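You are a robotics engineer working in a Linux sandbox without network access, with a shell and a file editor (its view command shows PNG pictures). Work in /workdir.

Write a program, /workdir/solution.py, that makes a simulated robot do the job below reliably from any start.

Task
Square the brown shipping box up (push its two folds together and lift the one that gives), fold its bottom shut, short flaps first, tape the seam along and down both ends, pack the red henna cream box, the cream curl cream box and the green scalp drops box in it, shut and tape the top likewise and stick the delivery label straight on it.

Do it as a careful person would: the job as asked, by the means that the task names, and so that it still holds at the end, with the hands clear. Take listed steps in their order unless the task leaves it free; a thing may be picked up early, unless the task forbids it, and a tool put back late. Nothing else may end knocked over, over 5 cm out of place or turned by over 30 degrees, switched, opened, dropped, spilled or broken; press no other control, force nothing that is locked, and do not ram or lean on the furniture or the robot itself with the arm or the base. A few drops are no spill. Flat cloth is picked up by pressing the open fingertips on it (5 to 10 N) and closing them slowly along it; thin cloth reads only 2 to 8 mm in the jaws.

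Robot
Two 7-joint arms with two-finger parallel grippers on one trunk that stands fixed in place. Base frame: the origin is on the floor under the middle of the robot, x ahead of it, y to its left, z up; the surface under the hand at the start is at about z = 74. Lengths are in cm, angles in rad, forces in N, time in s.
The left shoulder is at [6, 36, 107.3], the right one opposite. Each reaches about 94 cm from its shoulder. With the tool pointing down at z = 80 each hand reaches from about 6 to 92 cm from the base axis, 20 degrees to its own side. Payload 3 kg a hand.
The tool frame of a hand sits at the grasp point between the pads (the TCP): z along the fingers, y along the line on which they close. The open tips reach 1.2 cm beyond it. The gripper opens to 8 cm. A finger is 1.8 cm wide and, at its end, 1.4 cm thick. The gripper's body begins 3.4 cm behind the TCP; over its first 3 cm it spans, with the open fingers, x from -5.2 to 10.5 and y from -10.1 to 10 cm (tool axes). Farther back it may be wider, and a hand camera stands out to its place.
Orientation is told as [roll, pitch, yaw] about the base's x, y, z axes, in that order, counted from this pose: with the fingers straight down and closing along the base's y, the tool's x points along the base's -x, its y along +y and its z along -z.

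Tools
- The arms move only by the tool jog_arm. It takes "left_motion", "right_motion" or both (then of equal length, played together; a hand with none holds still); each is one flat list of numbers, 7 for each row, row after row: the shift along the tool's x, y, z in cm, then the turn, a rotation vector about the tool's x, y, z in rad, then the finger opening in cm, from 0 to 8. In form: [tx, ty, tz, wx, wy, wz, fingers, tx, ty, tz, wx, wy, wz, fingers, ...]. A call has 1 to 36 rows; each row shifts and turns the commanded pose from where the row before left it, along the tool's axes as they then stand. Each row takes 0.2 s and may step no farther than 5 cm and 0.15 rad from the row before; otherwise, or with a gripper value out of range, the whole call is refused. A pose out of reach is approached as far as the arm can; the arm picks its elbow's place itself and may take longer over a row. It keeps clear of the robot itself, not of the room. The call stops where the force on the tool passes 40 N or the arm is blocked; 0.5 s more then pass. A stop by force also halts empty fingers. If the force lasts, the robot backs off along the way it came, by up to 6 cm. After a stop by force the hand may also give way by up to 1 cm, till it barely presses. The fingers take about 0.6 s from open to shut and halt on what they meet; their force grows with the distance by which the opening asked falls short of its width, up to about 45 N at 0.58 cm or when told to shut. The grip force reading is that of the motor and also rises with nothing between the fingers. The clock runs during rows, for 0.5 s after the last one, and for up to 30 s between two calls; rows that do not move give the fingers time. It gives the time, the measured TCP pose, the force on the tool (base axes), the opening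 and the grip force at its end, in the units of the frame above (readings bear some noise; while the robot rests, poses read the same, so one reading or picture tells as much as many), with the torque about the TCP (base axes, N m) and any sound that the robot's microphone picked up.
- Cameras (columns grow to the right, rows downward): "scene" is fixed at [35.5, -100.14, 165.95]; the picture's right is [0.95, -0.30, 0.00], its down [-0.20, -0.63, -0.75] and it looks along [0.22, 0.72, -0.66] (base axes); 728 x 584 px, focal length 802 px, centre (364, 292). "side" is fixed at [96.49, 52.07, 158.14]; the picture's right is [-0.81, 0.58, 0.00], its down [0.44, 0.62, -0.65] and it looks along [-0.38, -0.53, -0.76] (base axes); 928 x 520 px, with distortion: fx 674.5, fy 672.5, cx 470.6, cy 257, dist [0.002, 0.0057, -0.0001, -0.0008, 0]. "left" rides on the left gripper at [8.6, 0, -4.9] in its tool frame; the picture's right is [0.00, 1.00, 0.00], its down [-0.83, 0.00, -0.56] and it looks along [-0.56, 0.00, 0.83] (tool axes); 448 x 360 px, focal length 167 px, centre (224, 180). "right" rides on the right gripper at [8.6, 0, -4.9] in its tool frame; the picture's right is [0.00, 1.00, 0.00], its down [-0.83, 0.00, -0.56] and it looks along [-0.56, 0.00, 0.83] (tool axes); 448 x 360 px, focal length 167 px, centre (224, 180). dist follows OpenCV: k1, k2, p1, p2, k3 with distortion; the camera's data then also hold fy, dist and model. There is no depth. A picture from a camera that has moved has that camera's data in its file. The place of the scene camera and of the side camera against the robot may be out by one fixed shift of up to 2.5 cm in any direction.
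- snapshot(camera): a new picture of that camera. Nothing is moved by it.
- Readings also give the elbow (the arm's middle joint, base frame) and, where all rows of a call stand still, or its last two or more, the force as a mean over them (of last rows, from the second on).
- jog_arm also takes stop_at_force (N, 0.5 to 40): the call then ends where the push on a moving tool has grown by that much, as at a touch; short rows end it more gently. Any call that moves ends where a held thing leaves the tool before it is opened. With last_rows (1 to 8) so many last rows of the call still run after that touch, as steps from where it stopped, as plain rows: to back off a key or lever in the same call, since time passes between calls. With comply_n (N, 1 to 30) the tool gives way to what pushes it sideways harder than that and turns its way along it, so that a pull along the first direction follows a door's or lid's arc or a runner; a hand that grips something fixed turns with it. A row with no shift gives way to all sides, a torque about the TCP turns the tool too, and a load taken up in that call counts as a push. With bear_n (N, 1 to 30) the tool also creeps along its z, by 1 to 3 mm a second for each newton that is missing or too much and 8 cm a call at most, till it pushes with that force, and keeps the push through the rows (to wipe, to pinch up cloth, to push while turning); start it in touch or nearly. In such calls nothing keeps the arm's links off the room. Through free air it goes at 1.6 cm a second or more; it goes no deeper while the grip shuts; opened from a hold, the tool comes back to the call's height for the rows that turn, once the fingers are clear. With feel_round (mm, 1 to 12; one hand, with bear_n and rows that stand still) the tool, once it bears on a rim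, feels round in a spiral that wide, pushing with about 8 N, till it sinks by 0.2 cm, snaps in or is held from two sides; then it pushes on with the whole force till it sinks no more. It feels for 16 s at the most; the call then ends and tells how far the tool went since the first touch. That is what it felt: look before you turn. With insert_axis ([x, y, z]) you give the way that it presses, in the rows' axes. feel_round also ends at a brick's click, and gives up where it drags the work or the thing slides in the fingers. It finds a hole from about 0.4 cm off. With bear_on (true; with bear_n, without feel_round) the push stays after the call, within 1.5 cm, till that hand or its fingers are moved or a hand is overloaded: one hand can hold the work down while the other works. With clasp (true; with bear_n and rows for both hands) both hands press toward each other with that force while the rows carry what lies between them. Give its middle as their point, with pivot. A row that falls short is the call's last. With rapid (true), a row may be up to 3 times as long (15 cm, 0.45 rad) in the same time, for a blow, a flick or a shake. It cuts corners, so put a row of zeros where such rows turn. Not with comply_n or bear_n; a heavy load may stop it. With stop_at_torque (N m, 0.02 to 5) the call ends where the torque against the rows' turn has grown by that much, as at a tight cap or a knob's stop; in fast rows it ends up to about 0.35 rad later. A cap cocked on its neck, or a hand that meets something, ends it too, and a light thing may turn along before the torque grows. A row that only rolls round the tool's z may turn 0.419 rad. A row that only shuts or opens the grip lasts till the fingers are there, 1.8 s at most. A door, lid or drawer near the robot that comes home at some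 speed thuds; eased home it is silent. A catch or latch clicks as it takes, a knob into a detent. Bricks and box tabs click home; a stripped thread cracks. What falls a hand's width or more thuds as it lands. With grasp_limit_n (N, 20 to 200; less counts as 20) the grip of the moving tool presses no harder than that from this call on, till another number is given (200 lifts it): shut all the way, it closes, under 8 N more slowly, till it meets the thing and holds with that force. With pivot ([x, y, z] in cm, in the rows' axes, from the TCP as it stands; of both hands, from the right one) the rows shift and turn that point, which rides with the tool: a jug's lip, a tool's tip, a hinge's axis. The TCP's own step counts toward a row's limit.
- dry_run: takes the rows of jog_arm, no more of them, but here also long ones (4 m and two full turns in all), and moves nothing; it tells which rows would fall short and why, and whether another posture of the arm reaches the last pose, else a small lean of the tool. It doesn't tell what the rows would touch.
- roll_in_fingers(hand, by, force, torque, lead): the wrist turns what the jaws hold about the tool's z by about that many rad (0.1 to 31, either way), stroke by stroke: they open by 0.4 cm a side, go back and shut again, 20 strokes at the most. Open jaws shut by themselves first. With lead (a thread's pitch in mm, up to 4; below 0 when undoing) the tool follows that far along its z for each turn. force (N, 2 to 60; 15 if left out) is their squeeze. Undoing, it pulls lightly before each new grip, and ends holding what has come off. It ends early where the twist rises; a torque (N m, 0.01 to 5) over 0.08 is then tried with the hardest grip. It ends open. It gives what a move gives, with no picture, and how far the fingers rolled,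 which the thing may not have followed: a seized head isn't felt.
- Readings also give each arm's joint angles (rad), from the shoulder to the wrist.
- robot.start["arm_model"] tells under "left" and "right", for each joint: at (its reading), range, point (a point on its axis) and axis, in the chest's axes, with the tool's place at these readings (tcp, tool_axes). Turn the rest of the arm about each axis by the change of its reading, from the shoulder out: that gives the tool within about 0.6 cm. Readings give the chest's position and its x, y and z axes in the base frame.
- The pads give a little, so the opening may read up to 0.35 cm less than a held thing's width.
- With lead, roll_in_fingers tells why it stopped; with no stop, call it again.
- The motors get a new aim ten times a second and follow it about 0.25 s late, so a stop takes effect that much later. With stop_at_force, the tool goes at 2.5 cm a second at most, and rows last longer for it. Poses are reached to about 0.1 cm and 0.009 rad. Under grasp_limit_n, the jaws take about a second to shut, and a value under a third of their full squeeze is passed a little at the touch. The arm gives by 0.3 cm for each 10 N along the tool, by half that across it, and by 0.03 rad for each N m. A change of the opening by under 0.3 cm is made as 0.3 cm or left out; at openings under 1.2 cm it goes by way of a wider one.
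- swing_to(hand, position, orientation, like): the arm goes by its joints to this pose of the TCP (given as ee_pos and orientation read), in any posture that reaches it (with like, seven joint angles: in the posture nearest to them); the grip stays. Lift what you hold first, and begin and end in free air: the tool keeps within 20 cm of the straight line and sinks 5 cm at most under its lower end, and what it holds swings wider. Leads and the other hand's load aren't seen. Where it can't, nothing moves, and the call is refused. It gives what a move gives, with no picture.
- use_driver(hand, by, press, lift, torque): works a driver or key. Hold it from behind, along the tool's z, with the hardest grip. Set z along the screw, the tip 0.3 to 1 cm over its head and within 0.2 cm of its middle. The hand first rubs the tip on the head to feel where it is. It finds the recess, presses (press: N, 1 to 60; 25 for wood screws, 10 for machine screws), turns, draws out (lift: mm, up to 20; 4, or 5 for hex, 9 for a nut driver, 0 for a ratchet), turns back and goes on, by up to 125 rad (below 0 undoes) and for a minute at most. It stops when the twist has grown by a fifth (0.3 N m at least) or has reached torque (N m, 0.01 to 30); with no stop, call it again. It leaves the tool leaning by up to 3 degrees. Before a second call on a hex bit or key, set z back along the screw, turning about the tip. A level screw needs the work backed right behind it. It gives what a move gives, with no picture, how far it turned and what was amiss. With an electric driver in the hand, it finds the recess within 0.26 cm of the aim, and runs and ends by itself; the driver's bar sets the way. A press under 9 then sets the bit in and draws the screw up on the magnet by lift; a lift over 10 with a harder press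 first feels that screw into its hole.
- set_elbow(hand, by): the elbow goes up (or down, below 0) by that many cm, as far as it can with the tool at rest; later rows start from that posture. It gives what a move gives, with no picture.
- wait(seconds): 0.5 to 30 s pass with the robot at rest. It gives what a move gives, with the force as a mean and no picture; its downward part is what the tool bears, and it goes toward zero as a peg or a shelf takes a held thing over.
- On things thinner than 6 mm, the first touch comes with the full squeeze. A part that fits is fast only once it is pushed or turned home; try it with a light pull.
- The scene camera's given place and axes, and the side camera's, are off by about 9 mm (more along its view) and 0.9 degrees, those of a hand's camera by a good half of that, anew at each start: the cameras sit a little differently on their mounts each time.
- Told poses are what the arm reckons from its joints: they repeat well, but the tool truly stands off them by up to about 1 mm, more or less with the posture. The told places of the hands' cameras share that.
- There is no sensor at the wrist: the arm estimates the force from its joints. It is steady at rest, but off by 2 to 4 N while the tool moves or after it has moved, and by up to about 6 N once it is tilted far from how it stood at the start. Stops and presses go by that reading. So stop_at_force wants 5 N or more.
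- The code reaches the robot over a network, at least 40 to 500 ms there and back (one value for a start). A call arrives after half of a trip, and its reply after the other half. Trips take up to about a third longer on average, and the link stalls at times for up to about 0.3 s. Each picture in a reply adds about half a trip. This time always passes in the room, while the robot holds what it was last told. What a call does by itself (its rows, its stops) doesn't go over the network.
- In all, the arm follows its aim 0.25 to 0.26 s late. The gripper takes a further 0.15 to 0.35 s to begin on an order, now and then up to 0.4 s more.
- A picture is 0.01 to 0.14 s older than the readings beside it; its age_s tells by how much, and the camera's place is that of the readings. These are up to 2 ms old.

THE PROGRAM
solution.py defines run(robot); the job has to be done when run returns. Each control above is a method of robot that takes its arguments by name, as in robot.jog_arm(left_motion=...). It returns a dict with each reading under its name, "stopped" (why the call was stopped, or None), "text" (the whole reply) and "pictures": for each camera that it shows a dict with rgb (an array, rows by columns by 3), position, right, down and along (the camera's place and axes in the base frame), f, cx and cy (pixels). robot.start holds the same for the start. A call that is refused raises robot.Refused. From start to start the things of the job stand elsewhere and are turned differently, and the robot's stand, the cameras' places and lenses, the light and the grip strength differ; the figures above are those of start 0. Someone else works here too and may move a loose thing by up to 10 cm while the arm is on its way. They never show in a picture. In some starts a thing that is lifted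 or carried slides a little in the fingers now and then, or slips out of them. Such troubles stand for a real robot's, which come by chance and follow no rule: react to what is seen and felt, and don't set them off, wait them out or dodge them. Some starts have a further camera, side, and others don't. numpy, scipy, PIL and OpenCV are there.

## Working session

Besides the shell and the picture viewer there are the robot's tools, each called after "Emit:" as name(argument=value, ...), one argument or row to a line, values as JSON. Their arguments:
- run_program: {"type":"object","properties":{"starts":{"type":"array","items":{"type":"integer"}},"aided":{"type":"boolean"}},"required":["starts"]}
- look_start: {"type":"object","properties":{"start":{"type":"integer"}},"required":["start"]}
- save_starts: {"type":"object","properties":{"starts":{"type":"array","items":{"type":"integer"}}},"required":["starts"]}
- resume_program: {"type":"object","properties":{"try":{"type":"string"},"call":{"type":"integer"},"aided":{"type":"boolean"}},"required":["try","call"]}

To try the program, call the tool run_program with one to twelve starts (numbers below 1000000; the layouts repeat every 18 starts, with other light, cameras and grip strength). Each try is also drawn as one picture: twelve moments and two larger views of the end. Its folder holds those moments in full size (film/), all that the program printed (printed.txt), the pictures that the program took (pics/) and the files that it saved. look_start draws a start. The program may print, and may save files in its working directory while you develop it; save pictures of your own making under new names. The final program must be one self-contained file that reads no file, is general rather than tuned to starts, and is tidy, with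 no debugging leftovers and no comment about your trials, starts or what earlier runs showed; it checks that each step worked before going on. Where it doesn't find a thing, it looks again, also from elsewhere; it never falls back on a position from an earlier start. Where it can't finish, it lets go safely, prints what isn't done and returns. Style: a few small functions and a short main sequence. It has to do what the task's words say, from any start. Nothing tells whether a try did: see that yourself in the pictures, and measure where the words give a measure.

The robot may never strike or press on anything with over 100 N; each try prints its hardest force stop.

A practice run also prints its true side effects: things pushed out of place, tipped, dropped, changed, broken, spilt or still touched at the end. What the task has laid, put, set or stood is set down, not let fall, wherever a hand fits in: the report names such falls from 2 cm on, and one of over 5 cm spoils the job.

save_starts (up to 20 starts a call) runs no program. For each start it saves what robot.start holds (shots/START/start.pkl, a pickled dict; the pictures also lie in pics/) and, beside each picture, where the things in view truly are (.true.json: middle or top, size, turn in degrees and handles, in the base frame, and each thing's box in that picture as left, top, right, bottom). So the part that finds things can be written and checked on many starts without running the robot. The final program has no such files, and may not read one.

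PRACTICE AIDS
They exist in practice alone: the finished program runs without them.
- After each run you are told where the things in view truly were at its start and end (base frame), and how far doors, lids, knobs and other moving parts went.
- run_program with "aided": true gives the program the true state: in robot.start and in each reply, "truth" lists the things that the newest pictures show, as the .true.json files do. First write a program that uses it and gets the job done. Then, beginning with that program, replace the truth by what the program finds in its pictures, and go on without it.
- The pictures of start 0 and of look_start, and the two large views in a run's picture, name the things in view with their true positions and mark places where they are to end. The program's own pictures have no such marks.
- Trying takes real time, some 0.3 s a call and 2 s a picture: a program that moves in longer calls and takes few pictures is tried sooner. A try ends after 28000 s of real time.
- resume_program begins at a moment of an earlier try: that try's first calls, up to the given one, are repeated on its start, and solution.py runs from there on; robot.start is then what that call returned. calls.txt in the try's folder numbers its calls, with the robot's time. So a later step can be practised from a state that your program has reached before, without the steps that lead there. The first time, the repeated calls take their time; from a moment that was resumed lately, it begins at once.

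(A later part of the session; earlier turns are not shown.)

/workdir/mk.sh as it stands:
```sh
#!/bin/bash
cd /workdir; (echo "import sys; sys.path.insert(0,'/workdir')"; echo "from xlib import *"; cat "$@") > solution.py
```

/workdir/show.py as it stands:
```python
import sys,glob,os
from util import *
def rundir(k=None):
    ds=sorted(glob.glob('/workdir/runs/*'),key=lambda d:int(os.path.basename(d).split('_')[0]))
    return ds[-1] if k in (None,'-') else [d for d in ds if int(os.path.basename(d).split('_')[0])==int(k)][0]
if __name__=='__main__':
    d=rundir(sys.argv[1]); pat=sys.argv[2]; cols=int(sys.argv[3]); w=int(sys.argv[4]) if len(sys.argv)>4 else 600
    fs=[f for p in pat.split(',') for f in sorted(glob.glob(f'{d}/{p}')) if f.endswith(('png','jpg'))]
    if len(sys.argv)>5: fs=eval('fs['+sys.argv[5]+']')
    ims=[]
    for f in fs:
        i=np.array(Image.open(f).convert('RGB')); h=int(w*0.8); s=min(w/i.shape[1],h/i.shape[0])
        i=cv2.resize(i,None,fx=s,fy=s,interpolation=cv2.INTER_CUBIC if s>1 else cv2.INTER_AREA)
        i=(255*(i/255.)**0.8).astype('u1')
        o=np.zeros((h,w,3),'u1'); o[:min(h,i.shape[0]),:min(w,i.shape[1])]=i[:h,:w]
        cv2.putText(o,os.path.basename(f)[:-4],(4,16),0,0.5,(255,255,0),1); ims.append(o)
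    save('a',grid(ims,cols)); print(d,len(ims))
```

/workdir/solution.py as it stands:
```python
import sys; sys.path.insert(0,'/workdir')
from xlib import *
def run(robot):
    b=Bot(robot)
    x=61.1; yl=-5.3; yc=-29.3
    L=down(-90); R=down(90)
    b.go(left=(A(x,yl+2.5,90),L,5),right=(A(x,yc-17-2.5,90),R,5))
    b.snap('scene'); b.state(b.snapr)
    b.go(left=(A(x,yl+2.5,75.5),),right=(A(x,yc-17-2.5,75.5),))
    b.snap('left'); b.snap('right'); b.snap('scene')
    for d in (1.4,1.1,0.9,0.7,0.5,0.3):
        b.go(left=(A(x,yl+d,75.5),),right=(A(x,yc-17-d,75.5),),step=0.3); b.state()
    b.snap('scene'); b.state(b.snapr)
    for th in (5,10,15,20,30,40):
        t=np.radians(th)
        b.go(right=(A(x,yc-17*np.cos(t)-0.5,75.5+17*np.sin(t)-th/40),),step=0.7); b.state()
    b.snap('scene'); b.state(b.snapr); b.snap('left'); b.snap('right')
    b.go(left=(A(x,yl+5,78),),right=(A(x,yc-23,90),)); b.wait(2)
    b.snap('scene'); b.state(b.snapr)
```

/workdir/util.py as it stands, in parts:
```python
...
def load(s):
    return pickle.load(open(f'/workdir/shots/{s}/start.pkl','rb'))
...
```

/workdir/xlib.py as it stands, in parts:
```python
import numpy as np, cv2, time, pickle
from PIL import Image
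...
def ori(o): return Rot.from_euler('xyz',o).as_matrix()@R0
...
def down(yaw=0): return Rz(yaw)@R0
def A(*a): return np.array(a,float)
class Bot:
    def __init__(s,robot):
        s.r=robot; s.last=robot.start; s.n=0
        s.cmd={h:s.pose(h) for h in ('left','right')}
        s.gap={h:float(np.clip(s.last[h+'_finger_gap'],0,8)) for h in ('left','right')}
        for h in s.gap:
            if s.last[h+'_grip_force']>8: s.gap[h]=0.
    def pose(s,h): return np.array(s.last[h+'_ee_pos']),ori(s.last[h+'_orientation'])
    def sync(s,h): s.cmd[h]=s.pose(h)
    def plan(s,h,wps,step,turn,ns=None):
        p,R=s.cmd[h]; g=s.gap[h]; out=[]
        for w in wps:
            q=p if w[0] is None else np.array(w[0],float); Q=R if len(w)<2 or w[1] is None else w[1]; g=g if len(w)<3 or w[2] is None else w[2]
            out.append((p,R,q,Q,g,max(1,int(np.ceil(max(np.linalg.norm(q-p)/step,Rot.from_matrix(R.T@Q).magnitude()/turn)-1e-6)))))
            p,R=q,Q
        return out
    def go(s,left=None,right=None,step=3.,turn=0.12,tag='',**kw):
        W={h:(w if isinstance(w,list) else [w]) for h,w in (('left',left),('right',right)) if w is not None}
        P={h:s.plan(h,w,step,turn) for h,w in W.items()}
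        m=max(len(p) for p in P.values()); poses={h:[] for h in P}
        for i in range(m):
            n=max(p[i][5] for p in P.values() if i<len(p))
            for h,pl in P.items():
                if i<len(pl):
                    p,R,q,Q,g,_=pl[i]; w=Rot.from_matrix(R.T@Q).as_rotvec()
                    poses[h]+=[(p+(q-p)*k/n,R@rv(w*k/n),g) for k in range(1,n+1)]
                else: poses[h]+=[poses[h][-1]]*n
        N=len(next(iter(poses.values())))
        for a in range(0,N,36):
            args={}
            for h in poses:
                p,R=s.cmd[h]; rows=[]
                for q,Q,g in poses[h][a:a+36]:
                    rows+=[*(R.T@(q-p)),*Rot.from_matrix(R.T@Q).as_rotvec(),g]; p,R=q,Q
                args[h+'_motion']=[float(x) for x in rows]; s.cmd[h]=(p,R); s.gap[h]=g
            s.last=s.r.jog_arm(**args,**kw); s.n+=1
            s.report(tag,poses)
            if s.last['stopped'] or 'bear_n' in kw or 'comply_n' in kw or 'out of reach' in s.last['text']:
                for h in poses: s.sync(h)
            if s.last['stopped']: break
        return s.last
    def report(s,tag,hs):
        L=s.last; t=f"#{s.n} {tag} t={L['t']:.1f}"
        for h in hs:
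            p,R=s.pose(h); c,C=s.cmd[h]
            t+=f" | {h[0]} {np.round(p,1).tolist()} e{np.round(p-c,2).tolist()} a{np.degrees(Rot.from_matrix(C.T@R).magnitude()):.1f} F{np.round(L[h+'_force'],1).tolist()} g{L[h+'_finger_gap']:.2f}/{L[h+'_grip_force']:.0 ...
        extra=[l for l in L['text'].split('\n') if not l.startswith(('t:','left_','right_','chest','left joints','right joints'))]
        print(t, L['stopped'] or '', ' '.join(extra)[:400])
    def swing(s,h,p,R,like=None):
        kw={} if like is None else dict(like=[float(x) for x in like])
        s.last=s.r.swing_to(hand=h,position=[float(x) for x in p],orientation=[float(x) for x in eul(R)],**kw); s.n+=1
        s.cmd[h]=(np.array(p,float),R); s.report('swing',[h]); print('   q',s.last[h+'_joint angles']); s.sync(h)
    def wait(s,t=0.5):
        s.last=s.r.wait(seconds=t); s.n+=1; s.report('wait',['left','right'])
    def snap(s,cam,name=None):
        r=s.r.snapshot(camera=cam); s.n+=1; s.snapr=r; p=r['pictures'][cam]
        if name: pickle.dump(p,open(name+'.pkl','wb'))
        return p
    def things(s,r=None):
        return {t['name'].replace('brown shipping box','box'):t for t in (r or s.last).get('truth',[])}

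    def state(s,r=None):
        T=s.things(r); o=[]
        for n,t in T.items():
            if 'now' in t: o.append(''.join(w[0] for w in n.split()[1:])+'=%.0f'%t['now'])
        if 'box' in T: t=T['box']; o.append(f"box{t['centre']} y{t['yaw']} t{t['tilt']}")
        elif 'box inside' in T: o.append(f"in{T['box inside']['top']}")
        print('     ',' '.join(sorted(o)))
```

View /workdir/v/a.png

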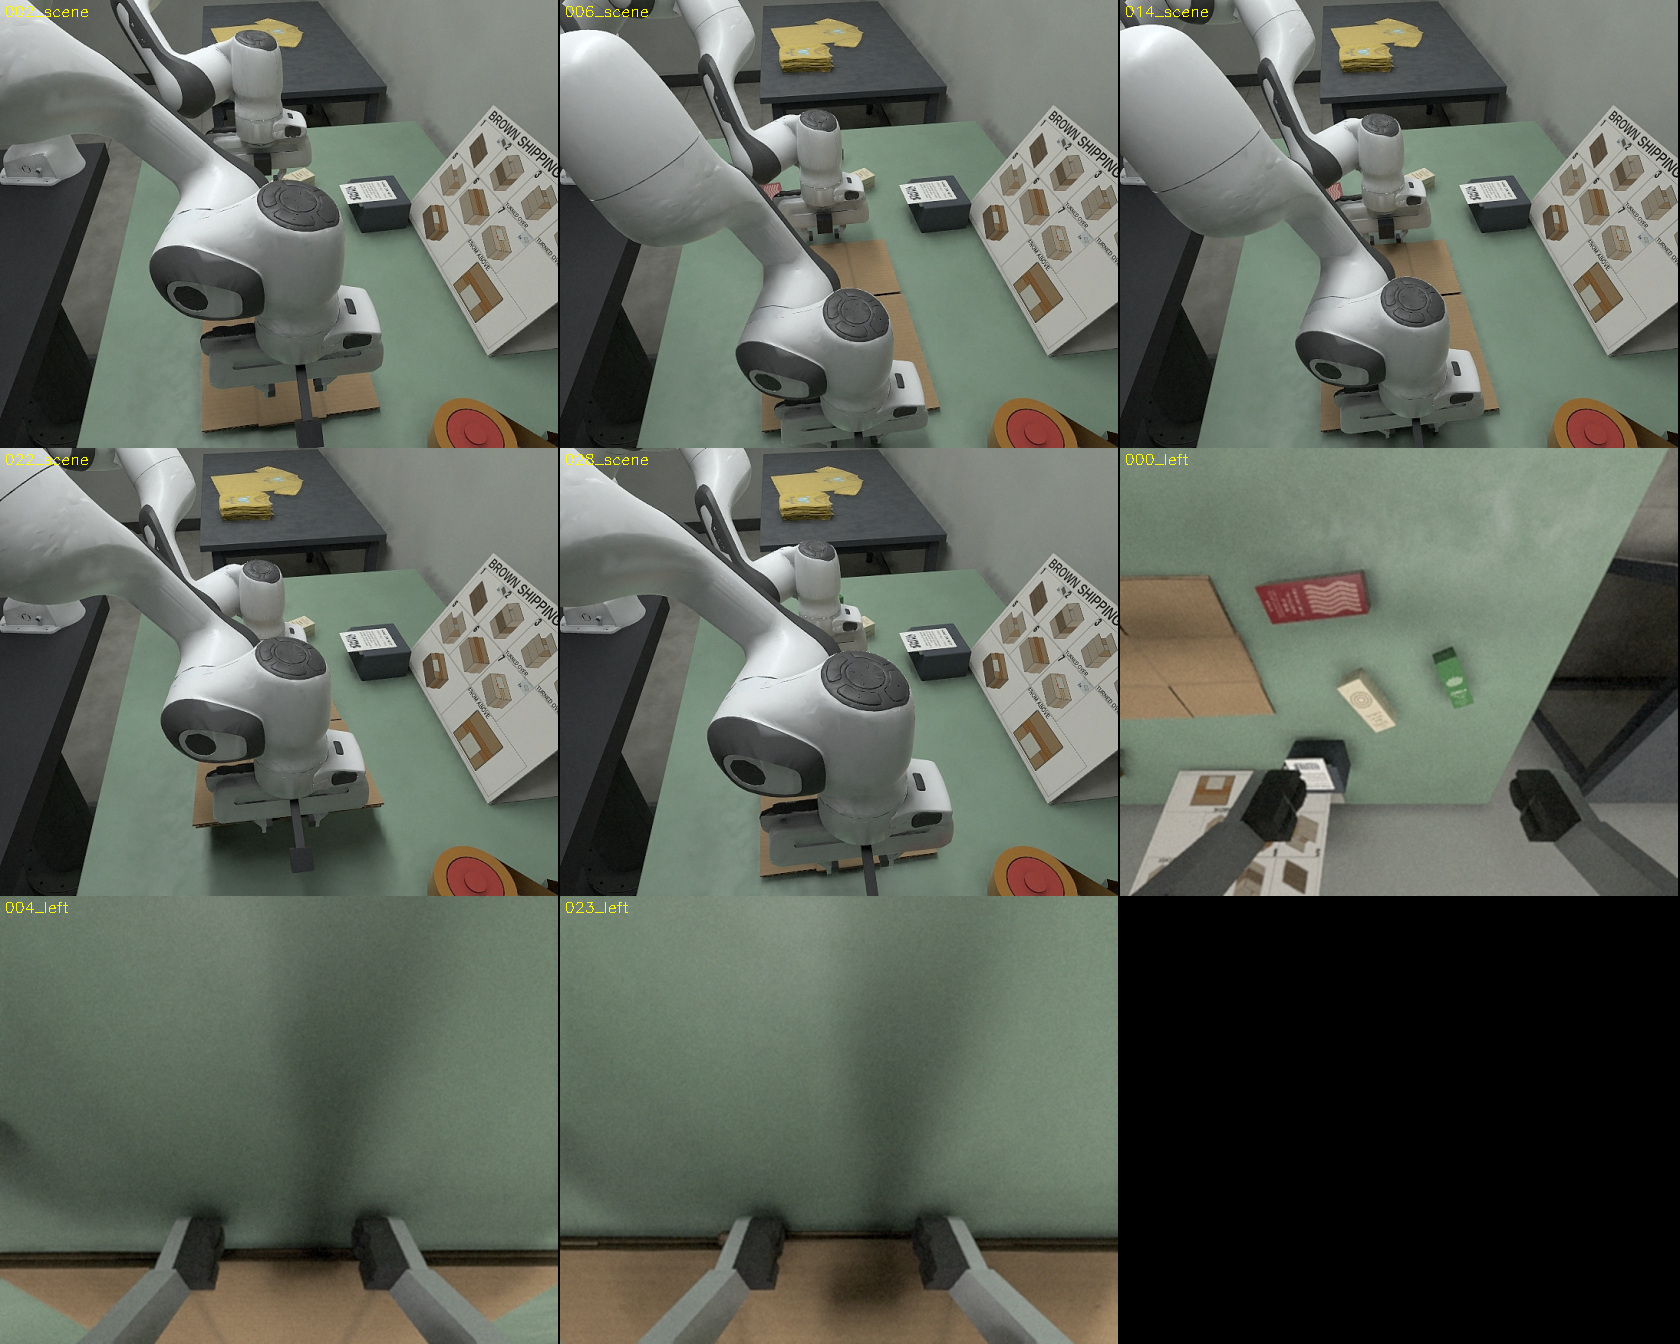

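```bash
cd /workdir; python3 -c "
from util import *
from xlib import *
for s in range(18):
    d=load(s); o=[]
    for h in ('left','right'):
        p=d['pictures'][h]; R=ori(d[h+'_orientation'])
        o.append((np.round(R.T@(p['position']-d[h+'_ee_pos']),1).tolist(),np.round(R.T@p['along'],2).tolist()))
    print(s,*o)
"
cat > e1.py <<'EOF'
def run(robot):
    b=Bot(robot)
    x=61.1; yl=-5.3; yc=-29.3
    for d in (0.25,0.25,0.25,0.25,0.2):
        l=b.cmd['left'][0]; r=b.cmd['right'][0]
        b.go(left=(l-A(0,d,0),),right=(r+A(0,d,0),),step=0.3); b.state()
    for d in (0.2,0.2,0.2,0.3,0.3,0.5):
        r=b.cmd['right'][0]
        b.go(right=(r+A(0,0,d),),step=0.3); b.state()
EOF
./mk.sh e1.py
```

```text
0 ([8.6, 0.1, -4.9], [-0.56, 0.0, 0.83]) ([8.7, -0.0, -5.0], [-0.56, 0.0, 0.83])
1 ([8.6, -0.1, -5.0], [-0.56, 0.0, 0.83]) ([8.5, 0.0, -5.0], [-0.56, 0.0, 0.83])
2 ([8.6, -0.0, -4.9], [-0.56, 0.0, 0.83]) ([8.5, 0.0, -5.0], [-0.56, 0.0, 0.83])
3 ([8.2, 0.1, -4.3], [-0.56, 0.0, 0.83]) ([8.7, 0.1, -5.0], [-0.56, 0.0, 0.83])
4 ([8.5, 0.0, -4.9], [-0.56, -0.0, 0.83]) ([8.6, 0.1, -5.0], [-0.56, -0.0, 0.83])
5 ([8.7, -0.0, -4.9], [-0.56, 0.0, 0.83]) ([8.6, -0.1, -5.0], [-0.56, 0.0, 0.83])
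6 ([8.7, 0.0, -4.9], [-0.56, -0.0, 0.83]) ([8.6, -0.1, -5.0], [-0.56, 0.0, 0.83])
7 ([8.6, -0.0, -4.9], [-0.56, 0.0, 0.83]) ([8.6, -0.0, -5.0], [-0.56, 0.0, 0.83])
8 ([8.7, -0.1, -4.9], [-0.56, -0.0, 0.83]) ([8.5, -0.1, -5.0], [-0.56, -0.0, 0.83])
9 ([8.5, -0.0, -4.9], [-0.56, -0.0, 0.83]) ([8.7, 0.0, -5.0], [-0.56, -0.0, 0.83])
10 ([8.6, 0.1, -4.9], [-0.56, -0.0, 0.83]) ([8.7, -0.1, -5.0], [-0.56, -0.0, 0.83])
11 ([8.6, -0.0, -4.9], [-0.56, 0.0, 0.83]) ([8.5, 0.1, -5.0], [-0.56, -0.0, 0.83])
12 ([8.7, -0.0, -4.9], [-0.56, 0.0, 0.83]) ([8.6, -0.0, -5.0], [-0.56, 0.0, 0.83])
13 ([8.6, 0.1, -4.9], [-0.56, 0.0, 0.83]) ([8.7, -0.1, -5.0], [-0.56, -0.0, 0.83])
14 ([8.6, 0.0, -4.9], [-0.56, 0.0, 0.83]) ([8.6, -0.1, -5.0], [-0.56, 0.0, 0.83])
15 ([8.5, -0.0, -4.9], [-0.56, -0.0, 0.83]) ([8.5, 0.1, -4.9], [-0.56, -0.0, 0.83])
16 ([8.6, -0.0, -4.9], [-0.56, -0.0, 0.83]) ([8.5, 0.0, -5.0], [-0.56, -0.0, 0.83])
17 ([8.6, -0.1, -4.9], [-0.56, -0.0, 0.83]) ([8.5, 0.0, -5.0], [-0.56, -0.0, 0.83])
```

Emit:
resume_program(
  try="003_start5",
  call=10,
  aided=true,
)

```text
start 5: the program ran to its end; ended at 23 s after 11 calls; force stops 0; side effects: order carton is still touched; order carton right is still touched; order carton back is still touched; order carton left is still touched; picture: runs/004_start5/film.png
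truly, at the start (base frame, cm): brown shipping box middle [61.1, -17.3, 74.2], turned -90.0 degrees; red henna cream box middle [50.0, 9.5, 75.8], turned 6.0 degrees; brown shipping box inside top [56.6, -17.3, 82.8], turned -90.0 degrees; cream curl cream box middle [69.6, 15.2, 75.9], turned 118.0 degrees; green scalp drops box middle [64.3, 30.7, 75.8], turned 115.0 degrees; delivery label middle [85.9, 1.9, 81.5], turned -88.0 degrees; brown shipping box left bottom flap middle [52.0, -13.9, 74.9], turned to 0.0 degrees (shut 90.0, open 0.0); brown shipping box front bottom flap middle [51.7, -17.4, 74.2], turned to 0.0 degrees (shut 90.0, open 0.0); brown shipping box left wall middle [61.0, -13.8, 74.9], turned to 2.0 degrees (shut 90.0, open 0.0); brown shipping box back bottom flap middle [51.8, -34.4, 75.2], turned to 0.0 degrees (shut 90.0, open 0.0); brown shipping box left top flap middle [70.0, -13.7, 74.9], turned to 0.0 degrees (shut 90.0, open 0.0); brown shipping box back wall middle [61.2, -34.3, 75.2], turned to 178.0 degrees (shut 90.0, open 0.0); brown shipping box front top flap middle [70.5, -17.2, 74.2], turned to 0.0 degrees (shut 90.0, open 0.0); brown shipping box right bottom flap middle [52.2, -37.9, 74.5], turned to -0.0 degrees (shut 90.0, open 0.0); brown shipping box right wall middle [61.2, -37.8, 74.5], turned to 2.0 degrees (shut 90.0, open 0.0); brown shipping box back top flap middle [70.6, -34.2, 75.2], turned to 0.0 degrees (shut 90.0, open 0.0)
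truly, at the end (base frame, cm): brown shipping box middle [61.3, -17.4, 74.2], turned -90.0 degrees; red henna cream box middle [50.0, 9.5, 75.8], turned 6.0 degrees; brown shipping box inside top [56.8, -17.3, 82.8], turned -90.0 degrees; cream curl cream box middle [69.6, 15.2, 75.9], turned 118.0 degrees; green scalp drops box middle [64.3, 30.7, 75.8], turned 115.0 degrees; delivery label middle [85.9, 1.9, 81.5], turned -88.0 degrees; brown shipping box left wall middle [61.3, -13.8, 75.8], turned to 8.1 degrees (shut 90.0, open 0.0); brown shipping box right wall middle [61.2, -37.8, 75.4], turned to 8.1 degrees (shut 90.0, open 0.0); brown shipping box left top flap middle [70.3, -13.8, 75.8], turned to 0.0 degrees (shut 90.0, open 0.0); brown shipping box back wall middle [61.2, -34.2, 77.0], turned to 171.9 degrees (shut 90.0, open 0.0); brown shipping box right bottom flap middle [52.2, -37.8, 75.4], turned to -0.0 degrees (shut 90.0, open 0.0); brown shipping box left bottom flap middle [52.3, -13.7, 75.8], turned to 0.0 degrees (shut 90.0, open 0.0); brown shipping box right top flap middle [70.2, -37.9, 75.4], turned to -0.0 degrees (shut 90.0, open 0.0); brown shipping box back bottom flap middle [51.8, -34.1, 77.0], turned to 0.0 degrees (shut 90.0, open 0.0); brown shipping box front top flap middle [70.7, -17.4, 74.2], turned to 0.0 degrees (shut 90.0, open 0.0); brown shipping box front bottom flap middle [51.9, -17.3, 74.2], turned to 0.0 degrees (shut 90.0, open 0.0)
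truly, parts that move: brown shipping box left bottom flap turns from 90 (shut) to 0 (open) degrees: 0 at the start, 0 to 0 on the way, 0 at the end; brown shipping box front bottom flap turns from 90 (shut) to 0 (open) degrees: 0 at the start, 0 to 0 on the way, 0 at the end; brown shipping box left wall turns from 90 (shut) to 0 (open) degrees: 2 at the start, 2 to 8.1 on the way, 8.1 at the end; brown shipping box back bottom flap turns from 90 (shut) to 0 (open) degrees: 0 at the start, 0 to 0 on the way, 0 at the end; brown shipping box left top flap turns from 90 (shut) to 0 (open) degrees: 0 at the start, 0 to 0 on the way, 0 at the end; brown shipping box back wall turns from 90 (shut) to 0 (open) degrees: 178 at the start, 171.9 to 178 on the way, 171.9 at the end; brown shipping box front top flap turns from 90 (shut) to 0 (open) degrees: 0 at the start, 0 to 0 on the way, 0 at the end; brown shipping box right bottom flap turns from 90 (shut) to 0 (open) degrees: -0 at the start, -0 to -0 on the way, -0 at the end
#1  t=12.9 | l [61.1, -4.5, 75.5] e[0.04, 0.25, -0.01] a0.2 F[-1.0, 7.4, 2.0] g5.01/0 | r [61.0, -47.1, 75.6] e[-0.06, -0.18, 0.02] a0.2 F[-0.9, -9.3, -1.6] g5.01/0  
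      bbf=0 box[61.1, -17.3, 74.2] y-90.0 t0 bw=178 fbf=0 ftf=0 lbf=0 ltf=0 lw=2 rbf=-0 rtf=-0 rw=2
#2  t=13.9 | l [61.3, -4.5, 75.5] e[0.19, 0.47, -0.01] a0.4 F[-0.9, 12.5, 3.0] g5.01/0 | r [61.0, -47.1, 75.6] e[-0.01, -0.44, 0.05] a0.2 F[-0.6, -13.3, -0.7] g5.01/0  
      bbf=0 box[61.2, -17.4, 74.2] y-90.0 t0 bw=178 fbf=0 ftf=0 lbf=0 ltf=0 lw=2 rbf=-0 rtf=-0 rw=2
#3  t=15.0 | l [61.3, -4.5, 75.5] e[0.21, 0.71, 0.0] a0.6 F[-1.5, 18.0, 3.8] g5.01/0 | r [61.0, -47.1, 75.6] e[-0.04, -0.69, 0.03] a0.3 F[-0.3, -16.9, -0.8] g5.01/0  
      bbf=0 box[61.2, -17.4, 74.2] y-90.0 t0 bw=178 fbf=0 ftf=0 lbf=0 ltf=0 lw=2 rbf=-0 rtf=-0 rw=2
#4  t=16.0 | l [61.4, -4.6, 75.6] e[0.26, 0.95, 0.02] a0.9 F[-1.1, 23.4, 5.5] g5.01/0 | r [61.0, -47.1, 75.6] e[-0.06, -0.95, 0.11] a0.4 F[-0.1, -23.7, -1.3] g5.01/0  
      bbf=0 box[61.2, -17.4, 74.2] y-90.0 t0 bw=178 fbf=0 ftf=0 lbf=0 ltf=0 lw=2 rbf=-0 rtf=-0 rw=2
#5  t=17.0 | l [61.4, -4.6, 75.5] e[0.34, 1.14, 0.0] a1.0 F[-1.6, 27.2, 7.4] g5.01/0 | r [61.0, -47.1, 75.7] e[-0.06, -1.14, 0.13] a0.6 F[0.1, -28.2, -1.5] g5.01/0  
      bbf=0 box[61.3, -17.4, 74.2] y-90.0 t0 bw=178 fbf=0 ftf=0 lbf=0 ltf=0 lw=2 rbf=-0 rtf=-0 rw=2
#6  t=18.0 | r [61.0, -47.1, 75.8] e[-0.07, -1.14, 0.07] a0.6 F[0.3, -27.1, 0.1] g5.01/0  
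      bbf=0 box[61.3, -17.4, 74.2] y-90.0 t0 bw=177 fbf=0 ftf=0 lbf=0 ltf=0 lw=3 rbf=-0 rtf=-0 rw=3
#7  t=19.0 | r [61.0, -47.1, 76.0] e[-0.03, -1.12, 0.05] a0.6 F[-0.4, -27.2, -1.3] g5.01/0  
      bbf=0 box[61.3, -17.4, 74.2] y-90.0 t0 bw=177 fbf=0 ftf=0 lbf=0 ltf=0 lw=3 rbf=-0 rtf=-0 rw=3
#8  t=20.0 | r [61.0, -47.1, 76.2] e[-0.02, -1.11, 0.09] a0.6 F[1.5, -26.7, -0.9] g5.01/1  
      bbf=0 box[61.3, -17.4, 74.2] y-90.0 t0 bw=176 fbf=0 ftf=0 lbf=0 ltf=0 lw=4 rbf=-0 rtf=-0 rw=4
#9  t=21.0 | r [61.0, -47.1, 76.5] e[0.01, -1.09, 0.07] a0.5 F[1.1, -25.3, 0.3] g5.01/0  
      bbf=0 box[61.3, -17.4, 74.2] y-90.0 t0 bw=175 fbf=0 ftf=0 lbf=0 ltf=0 lw=5 rbf=-0 rtf=-0 rw=5
#10  t=22.0 | r [61.0, -47.0, 76.8] e[0.01, -1.07, 0.1] a0.5 F[-0.7, -24.6, -1.3] g5.01/0  
      bbf=0 box[61.3, -17.4, 74.2] y-90.0 t0 bw=174 fbf=0 ftf=0 lbf=0 ltf=0 lw=6 rbf=-0 rtf=-0 rw=6
#11  t=23.2 | r [61.0, -47.0, 77.4] e[-0.06, -1.01, 0.14] a0.6 F[0.3, -25.0, 0.5] g4.99/0  
      bbf=0 box[61.3, -17.4, 74.2] y-90.0 t0 bw=172 fbf=0 ftf=0 lbf=0 ltf=0 lw=8 rbf=-0 rtf=-0 rw=8
```

```bash
cd /workdir; cat > e1.py <<'EOF'
def run(robot):
    b=Bot(robot)
    x=61.1; yl=-5.3; yc=-29.3
    def st():
        T=b.things(); print('   ',T['box left wall']['now'] if 'box left wall' in T else None,T['box']['centre'] if 'box' in T else '',T['box']['tilt'] if 'box' in T else '')
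    for th,pre in ((12,0.8),(16,0.6),(20,0.5),(25,0.4),(30,0.4),(35,0.4),(40,0.4),(45,0.4)):
        t=np.radians(th)
        b.go(left=(A(x,yl+0.8-pre,75.5),),right=(A(x,yc-17*np.cos(t)-0.85+pre,74.9+17*np.sin(t)),),step=0.7); st()
    b.snap('scene');b.snap('side')
    b.go(left=(A(x,yl+5,78),),right=(b.cmd['right'][0]+A(0,-7,0),)); st(); b.wait(2); st()
    b.wait(10); st()
    b.snap('scene'); b.state(b.snapr)
EOF
./mk.sh e1.py
```

```text
(no output)
```

Emit:
resume_program(
  try="004_start5",
  call=21,
  aided=true,
)

```text
start 5: the program ran to its end; ended at 51 s after 14 calls; force stops 1, the hardest at 43 N; side effects: none; picture: runs/005_start5/film.png
truly, at the start (base frame, cm): brown shipping box middle [61.1, -17.3, 74.2], turned -90.0 degrees; red henna cream box middle [50.0, 9.5, 75.8], turned 6.0 degrees; brown shipping box inside top [56.6, -17.3, 82.8], turned -90.0 degrees; cream curl cream box middle [69.6, 15.2, 75.9], turned 118.0 degrees; green scalp drops box middle [64.3, 30.7, 75.8], turned 115.0 degrees; delivery label middle [85.9, 1.9, 81.5], turned -88.0 degrees; brown shipping box left bottom flap middle [52.0, -13.9, 74.9], turned to 0.0 degrees (shut 90.0, open 0.0); brown shipping box front bottom flap middle [51.7, -17.4, 74.2], turned to 0.0 degrees (shut 90.0, open 0.0); brown shipping box left wall middle [61.0, -13.8, 74.9], turned to 2.0 degrees (shut 90.0, open 0.0); brown shipping box back bottom flap middle [51.8, -34.4, 75.2], turned to 0.0 degrees (shut 90.0, open 0.0); brown shipping box left top flap middle [70.0, -13.7, 74.9], turned to 0.0 degrees (shut 90.0, open 0.0); brown shipping box back wall middle [61.2, -34.3, 75.2], turned to 178.0 degrees (shut 90.0, open 0.0); brown shipping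 box front top flap middle [70.5, -17.2, 74.2], turned to 0.0 degrees (shut 90.0, open 0.0); brown shipping box right bottom flap middle [52.2, -37.9, 74.5], turned to -0.0 degrees (shut 90.0, open 0.0); brown shipping box right wall middle [61.2, -37.8, 74.5], turned to 2.0 degrees (shut 90.0, open 0.0); brown shipping box back top flap middle [70.6, -34.2, 75.2], turned to 0.0 degrees (shut 90.0, open 0.0)
truly, at the end (base frame, cm): brown shipping box middle [60.9, -16.6, 74.2], turned -90.0 degrees; red henna cream box middle [50.0, 9.5, 75.8], turned 6.0 degrees; brown shipping box inside top [56.5, -16.7, 82.8], turned -90.0 degrees; cream curl cream box middle [69.6, 15.2, 75.9], turned 118.0 degrees; green scalp drops box middle [64.3, 30.7, 75.8], turned 115.0 degrees; delivery label middle [85.9, 1.9, 81.5], turned -88.0 degrees; brown shipping box left wall middle [60.9, -13.1, 75.5], turned to 6.1 degrees (shut 90.0, open 0.0); brown shipping box left top flap middle [69.9, -13.0, 75.5], turned to 0.0 degrees (shut 90.0, open 0.0); brown shipping box left bottom flap middle [51.9, -13.1, 75.5], turned to 0.0 degrees (shut 90.0, open 0.0); brown shipping box right wall middle [61.1, -37.1, 75.1], turned to 6.1 degrees (shut 90.0, open 0.0); brown shipping box back wall middle [61.0, -33.5, 76.4], turned to 173.9 degrees (shut 90.0, open 0.0); brown shipping box right bottom flap middle [52.1, -37.2, 75.1], turned to -0.1 degrees (shut 90.0, open 0.0); brown shipping box right top flap middle [70.1, -37.1, 75.1], turned to -0.1 degrees (shut 90.0, open 0.0); brown shipping box front top flap middle [70.3, -16.6, 74.2], turned to 0.0 degrees (shut 90.0, open 0.0); brown shipping box front bottom flap middle [51.6, -16.7, 74.2], turned to 0.1 degrees (shut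 90.0, open 0.0); brown shipping box back bottom flap middle [51.7, -33.6, 76.4], turned to 0.0 degrees (shut 90.0, open 0.0)
truly, parts that move: brown shipping box left bottom flap turns from 90 (shut) to 0 (open) degrees: 0 at the start, 0 to 0 on the way, 0 at the end; brown shipping box front bottom flap turns from 90 (shut) to 0 (open) degrees: 0 at the start, 0 to 0.1 on the way, 0.1 at the end; brown shipping box left wall turns from 90 (shut) to 0 (open) degrees: 2 at the start, 2 to 44 on the way, 6.1 at the end; brown shipping box back bottom flap turns from 90 (shut) to 0 (open) degrees: 0 at the start, 0 to 0 on the way, 0 at the end; brown shipping box left top flap turns from 90 (shut) to 0 (open) degrees: 0 at the start, 0 to 0 on the way, 0 at the end; brown shipping box back wall turns from 90 (shut) to 0 (open) degrees: 178 at the start, 136.1 to 178 on the way, 173.9 at the end; brown shipping box front top flap turns from 90 (shut) to 0 (open) degrees: 0 at the start, 0 to 0 on the way, 0 at the end; brown shipping box right bottom flap turns from 90 (shut) to 0 (open) degrees: -0 at the start, -0.1 to -0 on the way, -0.1 at the end
he commanded pose is now the measured one
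    4.4 [61.3, -17.3, 74.6] 2
#2  t=26.2 | l [61.4, -4.4, 75.6] e[0.33, 0.65, 0.09] a0.4 F[0.8, 17.5, 6.0] g5.01/0 | r [61.2, -46.5, 79.8] e[0.06, -0.63, 0.26] a0.2 F[1.4, -18.3, 1.1] g5.01/0  stops so far: 1, the hardest at 43 N
    13.7 [61.3, -17.3, 74.2] 0
#3  t=27.4 | l [61.4, -4.4, 75.6] e[0.32, 0.58, 0.09] a0.4 F[1.2, 15.3, 4.9] g5.01/0 | r [61.2, -46.2, 81.0] e[0.08, -0.59, 0.26] a0.2 F[-0.4, -16.3, 2.4] g5.01/0  stops so far: 1, the hardest at 43 N
    17.7 [61.3, -17.3, 74.2] 0
#4  t=28.8 | l [61.4, -4.4, 75.6] e[0.3, 0.49, 0.08] a0.3 F[1.5, 12.8, 4.0] g5.01/0 | r [61.2, -45.7, 82.3] e[0.07, -0.55, 0.26] a0.2 F[0.4, -15.1, 3.6] g5.01/0  stops so far: 1, the hardest at 43 N
    22.6 [61.3, -17.3, 74.2] 0
#5  t=30.2 | l [61.4, -4.4, 75.6] e[0.3, 0.54, 0.07] a0.3 F[1.2, 13.6, 4.5] g5.01/0 | r [61.2, -45.0, 83.8] e[0.07, -0.54, 0.35] a0.2 F[0.3, -13.8, 5.4] g5.01/0  stops so far: 1, the hardest at 43 N
    27.9 [61.3, -17.3, 74.2] 0
#6  t=31.6 | l [61.4, -4.3, 75.6] e[0.28, 0.57, 0.06] a0.3 F[1.0, 15.2, 4.9] g5.01/0 | r [61.2, -44.2, 85.1] e[0.09, -0.52, 0.44] a0.1 F[-1.2, -15.9, 8.0] g5.01/0  stops so far: 1, the hardest at 43 N
    33.2 [61.3, -17.3, 74.2] 0
#7  t=33.0 | l [61.4, -4.3, 75.6] e[0.26, 0.58, 0.05] a0.3 F[1.0, 15.3, 4.6] g5.01/0 | r [61.2, -43.3, 86.4] e[0.12, -0.55, 0.52] a0.1 F[-1.7, -14.7, 9.0] g5.01/0  stops so far: 1, the hardest at 43 N
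    38.4 [61.3, -17.3, 74.2] 0
#8  t=34.4 | l [61.4, -4.3, 75.5] e[0.26, 0.6, 0.04] a0.4 F[1.1, 15.4, 4.4] g5.01/0 | r [61.2, -42.3, 87.6] e[0.13, -0.49, 0.64] a0.2 F[-0.4, -13.5, 10.0] g5.01/0  stops so far: 1, the hardest at 43 N
    43.8 [61.3, -17.3, 74.2] 0
#11  t=36.9 | l [61.1, -0.4, 77.9] e[0.02, -0.11, -0.1] a0.3 F[-1.4, -1.5, 2.3] g5.01/0 | r [61.2, -48.7, 86.9] e[0.06, 0.09, -0.0] a0.3 F[-0.3, 1.3, -1.3] g5.01/0  stops so far: 1, the hardest at 43 N
    6.1 [60.9, -16.6, 74.2] 0
#12 wait t=39.7 | l [61.1, -0.4, 77.9] e[0.02, -0.11, -0.1] a0.2 F[-1.3, -1.5, 2.4] g5.01/0 | r [61.2, -48.7, 86.9] e[0.06, 0.1, 0.01] a0.3 F[-0.2, 1.5, -1.3] g5.01/0  stops so far: 1, the hardest at 43 N
    6.1 [60.9, -16.6, 74.2] 0
#13 wait t=50.5 | l [61.1, -0.4, 77.9] e[0.02, -0.11, -0.11] a0.2 F[-1.3, -1.5, 2.4] g5.01/0 | r [61.2, -48.7, 86.9] e[0.06, 0.1, 0.01] a0.3 F[-0.4, 1.3, -1.3] g5.01/0  stops so far: 1, the hardest at 43 N
    6.1 [60.9, -16.6, 74.2] 0
      bbf=0 box[60.9, -16.6, 74.2] y-90.0 t0 btf=0 bw=174 fbf=0 ftf=0 lbf=0 ltf=0 lw=6 rbf=-0 rtf=-0 rw=6
```

```bash
cd /workdir; python3 - <<'EOF'
s=open('xlib.py').read()
s=s.replace("""            if s.last[h+'_grip_force']>8: s.gap[h]=0.
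""","""            if s.last[h+'_grip_force']>8: s.gap[h]=0.
        s.mem={}; s.verbose=True
        f=s.key()
        if os.path.exists(f) and s.last['t']>0: s.cmd,s.gap,s.mem,s.n=pickle.load(open(f,'rb')); print('resumed state at call',s.n)
        elif s.last['t']>0: print('NO STATE')
    def key(s):
        L=s.last; os.makedirs('/workdir/st',exist_ok=True)
        return '/workdir/st/%.1f_%s.pkl'%(L['t'],'_'.join('%.1f'%v for v in list(L['left_ee_pos'])+list(L['right_ee_pos'])))
    def store(s): pickle.dump((s.cmd,s.gap,s.mem,s.n),open(s.key(),'wb'))
""")
s=s.replace("import numpy as np, cv2, time, pickle","import numpy as np, cv2, time, pickle, os")
s=s.replace("            if s.last['stopped']: break","            s.store()\n            if s.last['stopped']: break")
s=s.replace("s.last[h+'_joint angles']); s.sync(h)","s.last[h+'_joint angles']); s.sync(h); s.store()")
s=s.replace("s.report('wait',['left','right'])","s.report('wait',[]); s.store()")
s=s.replace("'right joints'))]","'right joints','stops so far'))]")
s=s.replace("""f" | {h[0]} {np.round(p,1).tolist()} e{np.round(p-c,2).tolist()} a{np.degrees(Rot.from_matrix(C.T@R).magnitude()):.1f} F{np.round(L[h+'_force'],1).tolist()} g{L[h+'_finger_gap']:.2f}/{L[h+'_grip_force']:.0f}\"""",
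"""f" |{h[0]} {fm(p)} e {fm(p-c)} a{np.degrees(Rot.from_matrix(C.T@R).magnitude()):.0f} F {fm(L[h+'_force'],0)} g{L[h+'_finger_gap']:.1f}\"""")
s=s.replace("class Bot:","def fm(v,n=1): return ','.join(('%.*f'%(n,x)).replace('-0.0','0').replace('0.0','0') if abs(x)<0.05 else '%.*f'%(n,x) for x in v)\nclass Bot:")
s=s.replace("""t=f"#{s.n} {tag} t={L['t']:.1f}\"""","""t=f"#{s.n} {tag}\"""")
s=s.replace("        print(t, L['stopped'] or '', ' '.join(extra)[:400])","        if s.verbose or extra or L['stopped']: print(t, L['stopped'] or '', ' '.join(extra)[:300], s.brief())")
s+='''    def brief(s,r=None):
        T=s.things(r); o={}
        for n,t in T.items():
            if 'now' in t:
                k=''.join(w[0] for w in n.split()[1:])
                if k=='bw': o['W']=180-t['now']
                elif k[1]=='w': o['W']=t['now']
                elif abs(t['now'])>1.5: o[k[:2]]=t['now']
        t=' '.join('%s=%.0f'%kv for kv in sorted(o.items()))
        if 'box' in T: b=T['box']; t+=f" B {fm(b['centre'])} y{b['yaw']:.0f} t{b['tilt']}"
        return '|| '+t
'''
open('xlib.py','w').write(s)
EOF
cat > e1.py <<'EOF'
def run(robot):
    b=Bot(robot)
    x=61.1; yl=-5.3; yc=-29.3
    L=down(-90); R=down(90)
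    b.go(left=[(A(x,yl+2.5,90),L,5),(A(x,yl+2.5,75.5),)],right=[(A(x,yc-17-2.5,90),R,5),(A(x,yc-17-2.5,75.5),)])
    b.go(left=(A(x,yl-0.35,75.5),),right=(A(x,yc-17+0.35,75.5),),step=0.5)
    def F(th,pre,dz=0):
        t=np.radians(th); return (A(x,yc-17*np.cos(t)-0.85+pre,74.9+17*np.sin(t)+dz),)
    b.go(left=[(A(x,yl+0.8-p,75.5),) for p in (1.1,0.7,0.4,0.2,0.1)],right=[F(8,1.1),F(14,0.7),F(20,0.4),F(30,0.2),F(40,0.1,0.3)],step=0.7)
    def Lp(th):
        t=np.radians(th); return (A(x,yl+max(0.8,5.2-5/np.tan(t)+0.3/np.sin(t)),75.5),)
    for th in (50,60,70,80,90):
        b.go(left=Lp(th),right=F(th,0,-(th-50)/40),step=0.7)
    b.snap('scene'); b.snap('side')
    b.go(left=(b.cmd['left'][0]+A(0,3,0),),right=[F(80,0),F(70,0),F(60,0),F(50,-1),F(50,-6)],step=1)
    b.wait(3)
EOF
./mk.sh e1.py
```

```text
(no output)
```

Emit:
run_program(
  starts=[5],
  aided=true,
)

```text
start 5: the program ran to its end; ended at 30 s after 12 calls; force stops 0; side effects: none; picture: runs/006_start5/film.png
truly, at the start (base frame, cm): brown shipping box middle [61.1, -17.3, 74.2], turned -90.0 degrees; red henna cream box middle [50.0, 9.5, 75.8], turned 6.0 degrees; brown shipping box inside top [56.6, -17.3, 82.8], turned -90.0 degrees; cream curl cream box middle [69.6, 15.2, 75.9], turned 118.0 degrees; green scalp drops box middle [64.3, 30.7, 75.8], turned 115.0 degrees; delivery label middle [85.9, 1.9, 81.5], turned -88.0 degrees; brown shipping box left bottom flap middle [52.0, -13.9, 74.9], turned to 0.0 degrees (shut 90.0, open 0.0); brown shipping box front bottom flap middle [51.7, -17.4, 74.2], turned to 0.0 degrees (shut 90.0, open 0.0); brown shipping box left wall middle [61.0, -13.8, 74.9], turned to 2.0 degrees (shut 90.0, open 0.0); brown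 shipping box back bottom flap middle [51.8, -34.4, 75.2], turned to 0.0 degrees (shut 90.0, open 0.0); brown shipping box left top flap middle [70.0, -13.7, 74.9], turned to 0.0 degrees (shut 90.0, open 0.0); brown shipping box back wall middle [61.2, -34.3, 75.2], turned to 178.0 degrees (shut 90.0, open 0.0); brown shipping box front top flap middle [70.5, -17.2, 74.2], turned to 0.0 degrees (shut 90.0, open 0.0); brown shipping box right bottom flap middle [52.2, -37.9, 74.5], turned to -0.0 degrees (shut 90.0, open 0.0); brown shipping box right wall middle [61.2, -37.8, 74.5], turned to 2.0 degrees (shut 90.0, open 0.0); brown shipping box back top flap middle [70.6, -34.2, 75.2], turned to 0.0 degrees (shut 90.0, open 0.0)
truly, at the end (base frame, cm): brown shipping box middle [61.0, -11.0, 74.2], turned -90.0 degrees; red henna cream box middle [50.0, 9.5, 75.8], turned 6.0 degrees; brown shipping box inside top [56.5, -11.0, 82.8], turned -90.0 degrees; cream curl cream box middle [69.6, 15.2, 75.9], turned 118.0 degrees; green scalp drops box middle [64.3, 30.7, 75.8], turned 115.0 degrees; delivery label middle [85.9, 1.9, 81.5], turned -88.0 degrees; brown shipping box left wall middle [61.0, -6.5, 78.3], turned to 26.1 degrees (shut 90.0, open 0.0); brown shipping box left top flap middle [70.0, -6.5, 78.3], turned to -0.0 degrees (shut 90.0, open 0.0); brown shipping box left bottom flap middle [52.0, -6.5, 78.3], turned to -0.0 degrees (shut 90.0, open 0.0); brown shipping box front top flap middle [70.4, -11.0, 74.2], turned to 0.0 degrees (shut 90.0, open 0.0); brown shipping box front bottom flap middle [51.6, -11.0, 74.2], turned to 0.0 degrees (shut 90.0, open 0.0); brown shipping box right wall middle [61.0, -30.7, 77.9], turned to 26.1 degrees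 (shut 90.0, open 0.0); brown shipping box right top flap middle [70.0, -30.7, 77.9], turned to -0.0 degrees (shut 90.0, open 0.0); brown shipping box right bottom flap middle [52.0, -30.7, 77.9], turned to -0.0 degrees (shut 90.0, open 0.0); brown shipping box back wall middle [61.0, -26.2, 82.0], turned to 153.9 degrees (shut 90.0, open 0.0); brown shipping box back top flap middle [70.4, -26.2, 82.0], turned to 0.0 degrees (shut 90.0, open 0.0)
truly, parts that move: brown shipping box left bottom flap turns from 90 (shut) to 0 (open) degrees: 0 at the start, 0 to 0 on the way, -0 at the end; brown shipping box front bottom flap turns from 90 (shut) to 0 (open) degrees: 0 at the start, 0 to 0 on the way, 0 at the end; brown shipping box left wall turns from 90 (shut) to 0 (open) degrees: 2 at the start, 2 to 90.3 on the way, 26.1 at the end; brown shipping box back bottom flap turns from 90 (shut) to 0 (open) degrees: 0 at the start, 0 to 0 on the way, 0 at the end; brown shipping box left top flap turns from 90 (shut) to 0 (open) degrees: 0 at the start, 0 to 0 on the way, -0 at the end; brown shipping box back wall turns from 90 (shut) to 0 (open) degrees: 178 at the start, 89.7 to 178 on the way, 153.9 at the end; brown shipping box front top flap turns from 90 (shut) to 0 (open) degrees: 0 at the start, 0 to 0 on the way, 0 at the end; brown shipping box right bottom flap turns from 90 (shut) to 0 (open) degrees: -0 at the start, -0 to -0 on the way, -0 at the end
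#1  |l 61.0,-2.9,75.5 e -0.1,-0.1,0 a0 F -0,0,0 g5.0 |r 61.0,-48.9,75.4 e -0.1,-0.1,-0.1 a0 F 0,2,-1 g5.0   || W=2 B 61.1,-17.3,74.2 y-90 t0
#2  |l 61.4,-4.5,75.5 e 0.3,1.1,0 a1 F 0,24,6 g5.0 |r 61.0,-47.1,75.6 e -0.1,-1.1,0.1 a1 F -1,-25,-1 g5.0   || W=2 B 61.3,-17.3,74.2 y-90 t0
#3  |l 61.1,-4.5,75.5 e 0,0.1,0 a0 F -0,3,-1 g5.0 |r 61.0,-43.2,86.2 e -0.1,-0.1,0 a0 F 0,-2,0 g5.0   || W=41 B 61.0,-17.5,74.2 y-90 t0
#4  |l 61.1,-3.9,75.4 e 0,0,-0.1 a0 F -0,2,1 g5.0 |r 61.1,-41.1,88.0 e 0,-0.1,0.1 a0 F -1,-2,-1 g5.0   || W=48 B 61.0,-16.9,74.4 y-90 t1
#5  |l 61.2,-2.6,75.8 e 0.1,0,0.3 a1 F 2,1,5 g5.0 |r 61.1,-38.8,89.4 e 0,-0.2,0.1 a0 F -1,-3,-0 g5.0   || W=52 B 61.1,-15.9,74.6 y-90 t2
#6  |l 61.3,-1.6,76.1 e 0.2,0,0.6 a2 F -2,7,11 g5.0 |r 61.1,-36.2,90.5 e 0,-0.3,0.1 a0 F 0,-7,0 g5.0   || W=64 B 61.1,-15.9,74.3 y-90 t1
#7  |l 61.4,-0.4,76.2 e 0.3,0.3,0.7 a2 F -3,10,13 g5.0 |r 61.0,-33.4,91.3 e -0.1,-0.3,0.4 a0 F -4,-9,6 g5.0   || W=75 B 61.1,-15.9,74.2 y-90 t0
#8  |l 61.2,0.2,75.6 e 0.1,0,0.1 a1 F -1,2,2 g5.0 |r 61.1,-30.3,90.9 e 0,-0.1,0 a0 F -0,-1,0 g5.0   || W=90 B 61.0,-17.3,74.3 y-90 t0
#11  |l 61.1,3.2,75.5 e 0,0,0 a0 F -1,-2,2 g5.0 |r 61.1,-47.1,88.0 e 0,0,0.1 a0 F 0,2,-2 g5.0   || W=26 B 61.0,-11.0,74.2 y-90 t0
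#12 wait   || W=26 B 61.0,-11.0,74.2 y-90 t0
```

```bash
cd /workdir; python3 show.py - 'pics/00[1-9]*s*.png,pics/01*s*.png' 2 800
cat > e1.py <<'EOF'
def run(robot):
    b=Bot(robot)
    x=61.1; yl=-5.3; yc=-29.3
    def F(th,pre,dz=0):
        t=np.radians(th); return (A(x,yc-17*np.cos(t)-0.85+pre,74.9+17*np.sin(t)+dz),)
    b.wait(30); b.wait(30)
    b.go(right=[F(80,0),F(70,0),F(60,0),F(50,0),F(40,0),F(30,0),F(30,-1.5)],step=1)
    b.wait(3)
    b.go(right=[F(40,0),F(50,0),F(60,0),F(70,0,-.5),F(80,0,-1),F(90,0,-1)],step=1)
    b.go(right=F(90,0,-2.6),step=0.5)
    for th in (100,110,120,130):
        b.go(left=(b.cmd['left'][0]+A(0,1.5 if th<115 else 3,0),),right=F(th,-0.5,-2.6),step=0.7)
    b.snap('scene'); b.snap('side')
    b.go(right=[F(110,0),F(90,0),F(70,0),F(60,0),F(50,0),F(40,0),F(30,0)],step=1)
    b.wait(3)
EOF
./mk.sh e1.py
```

```text
/workdir/runs/006_start5 2
```

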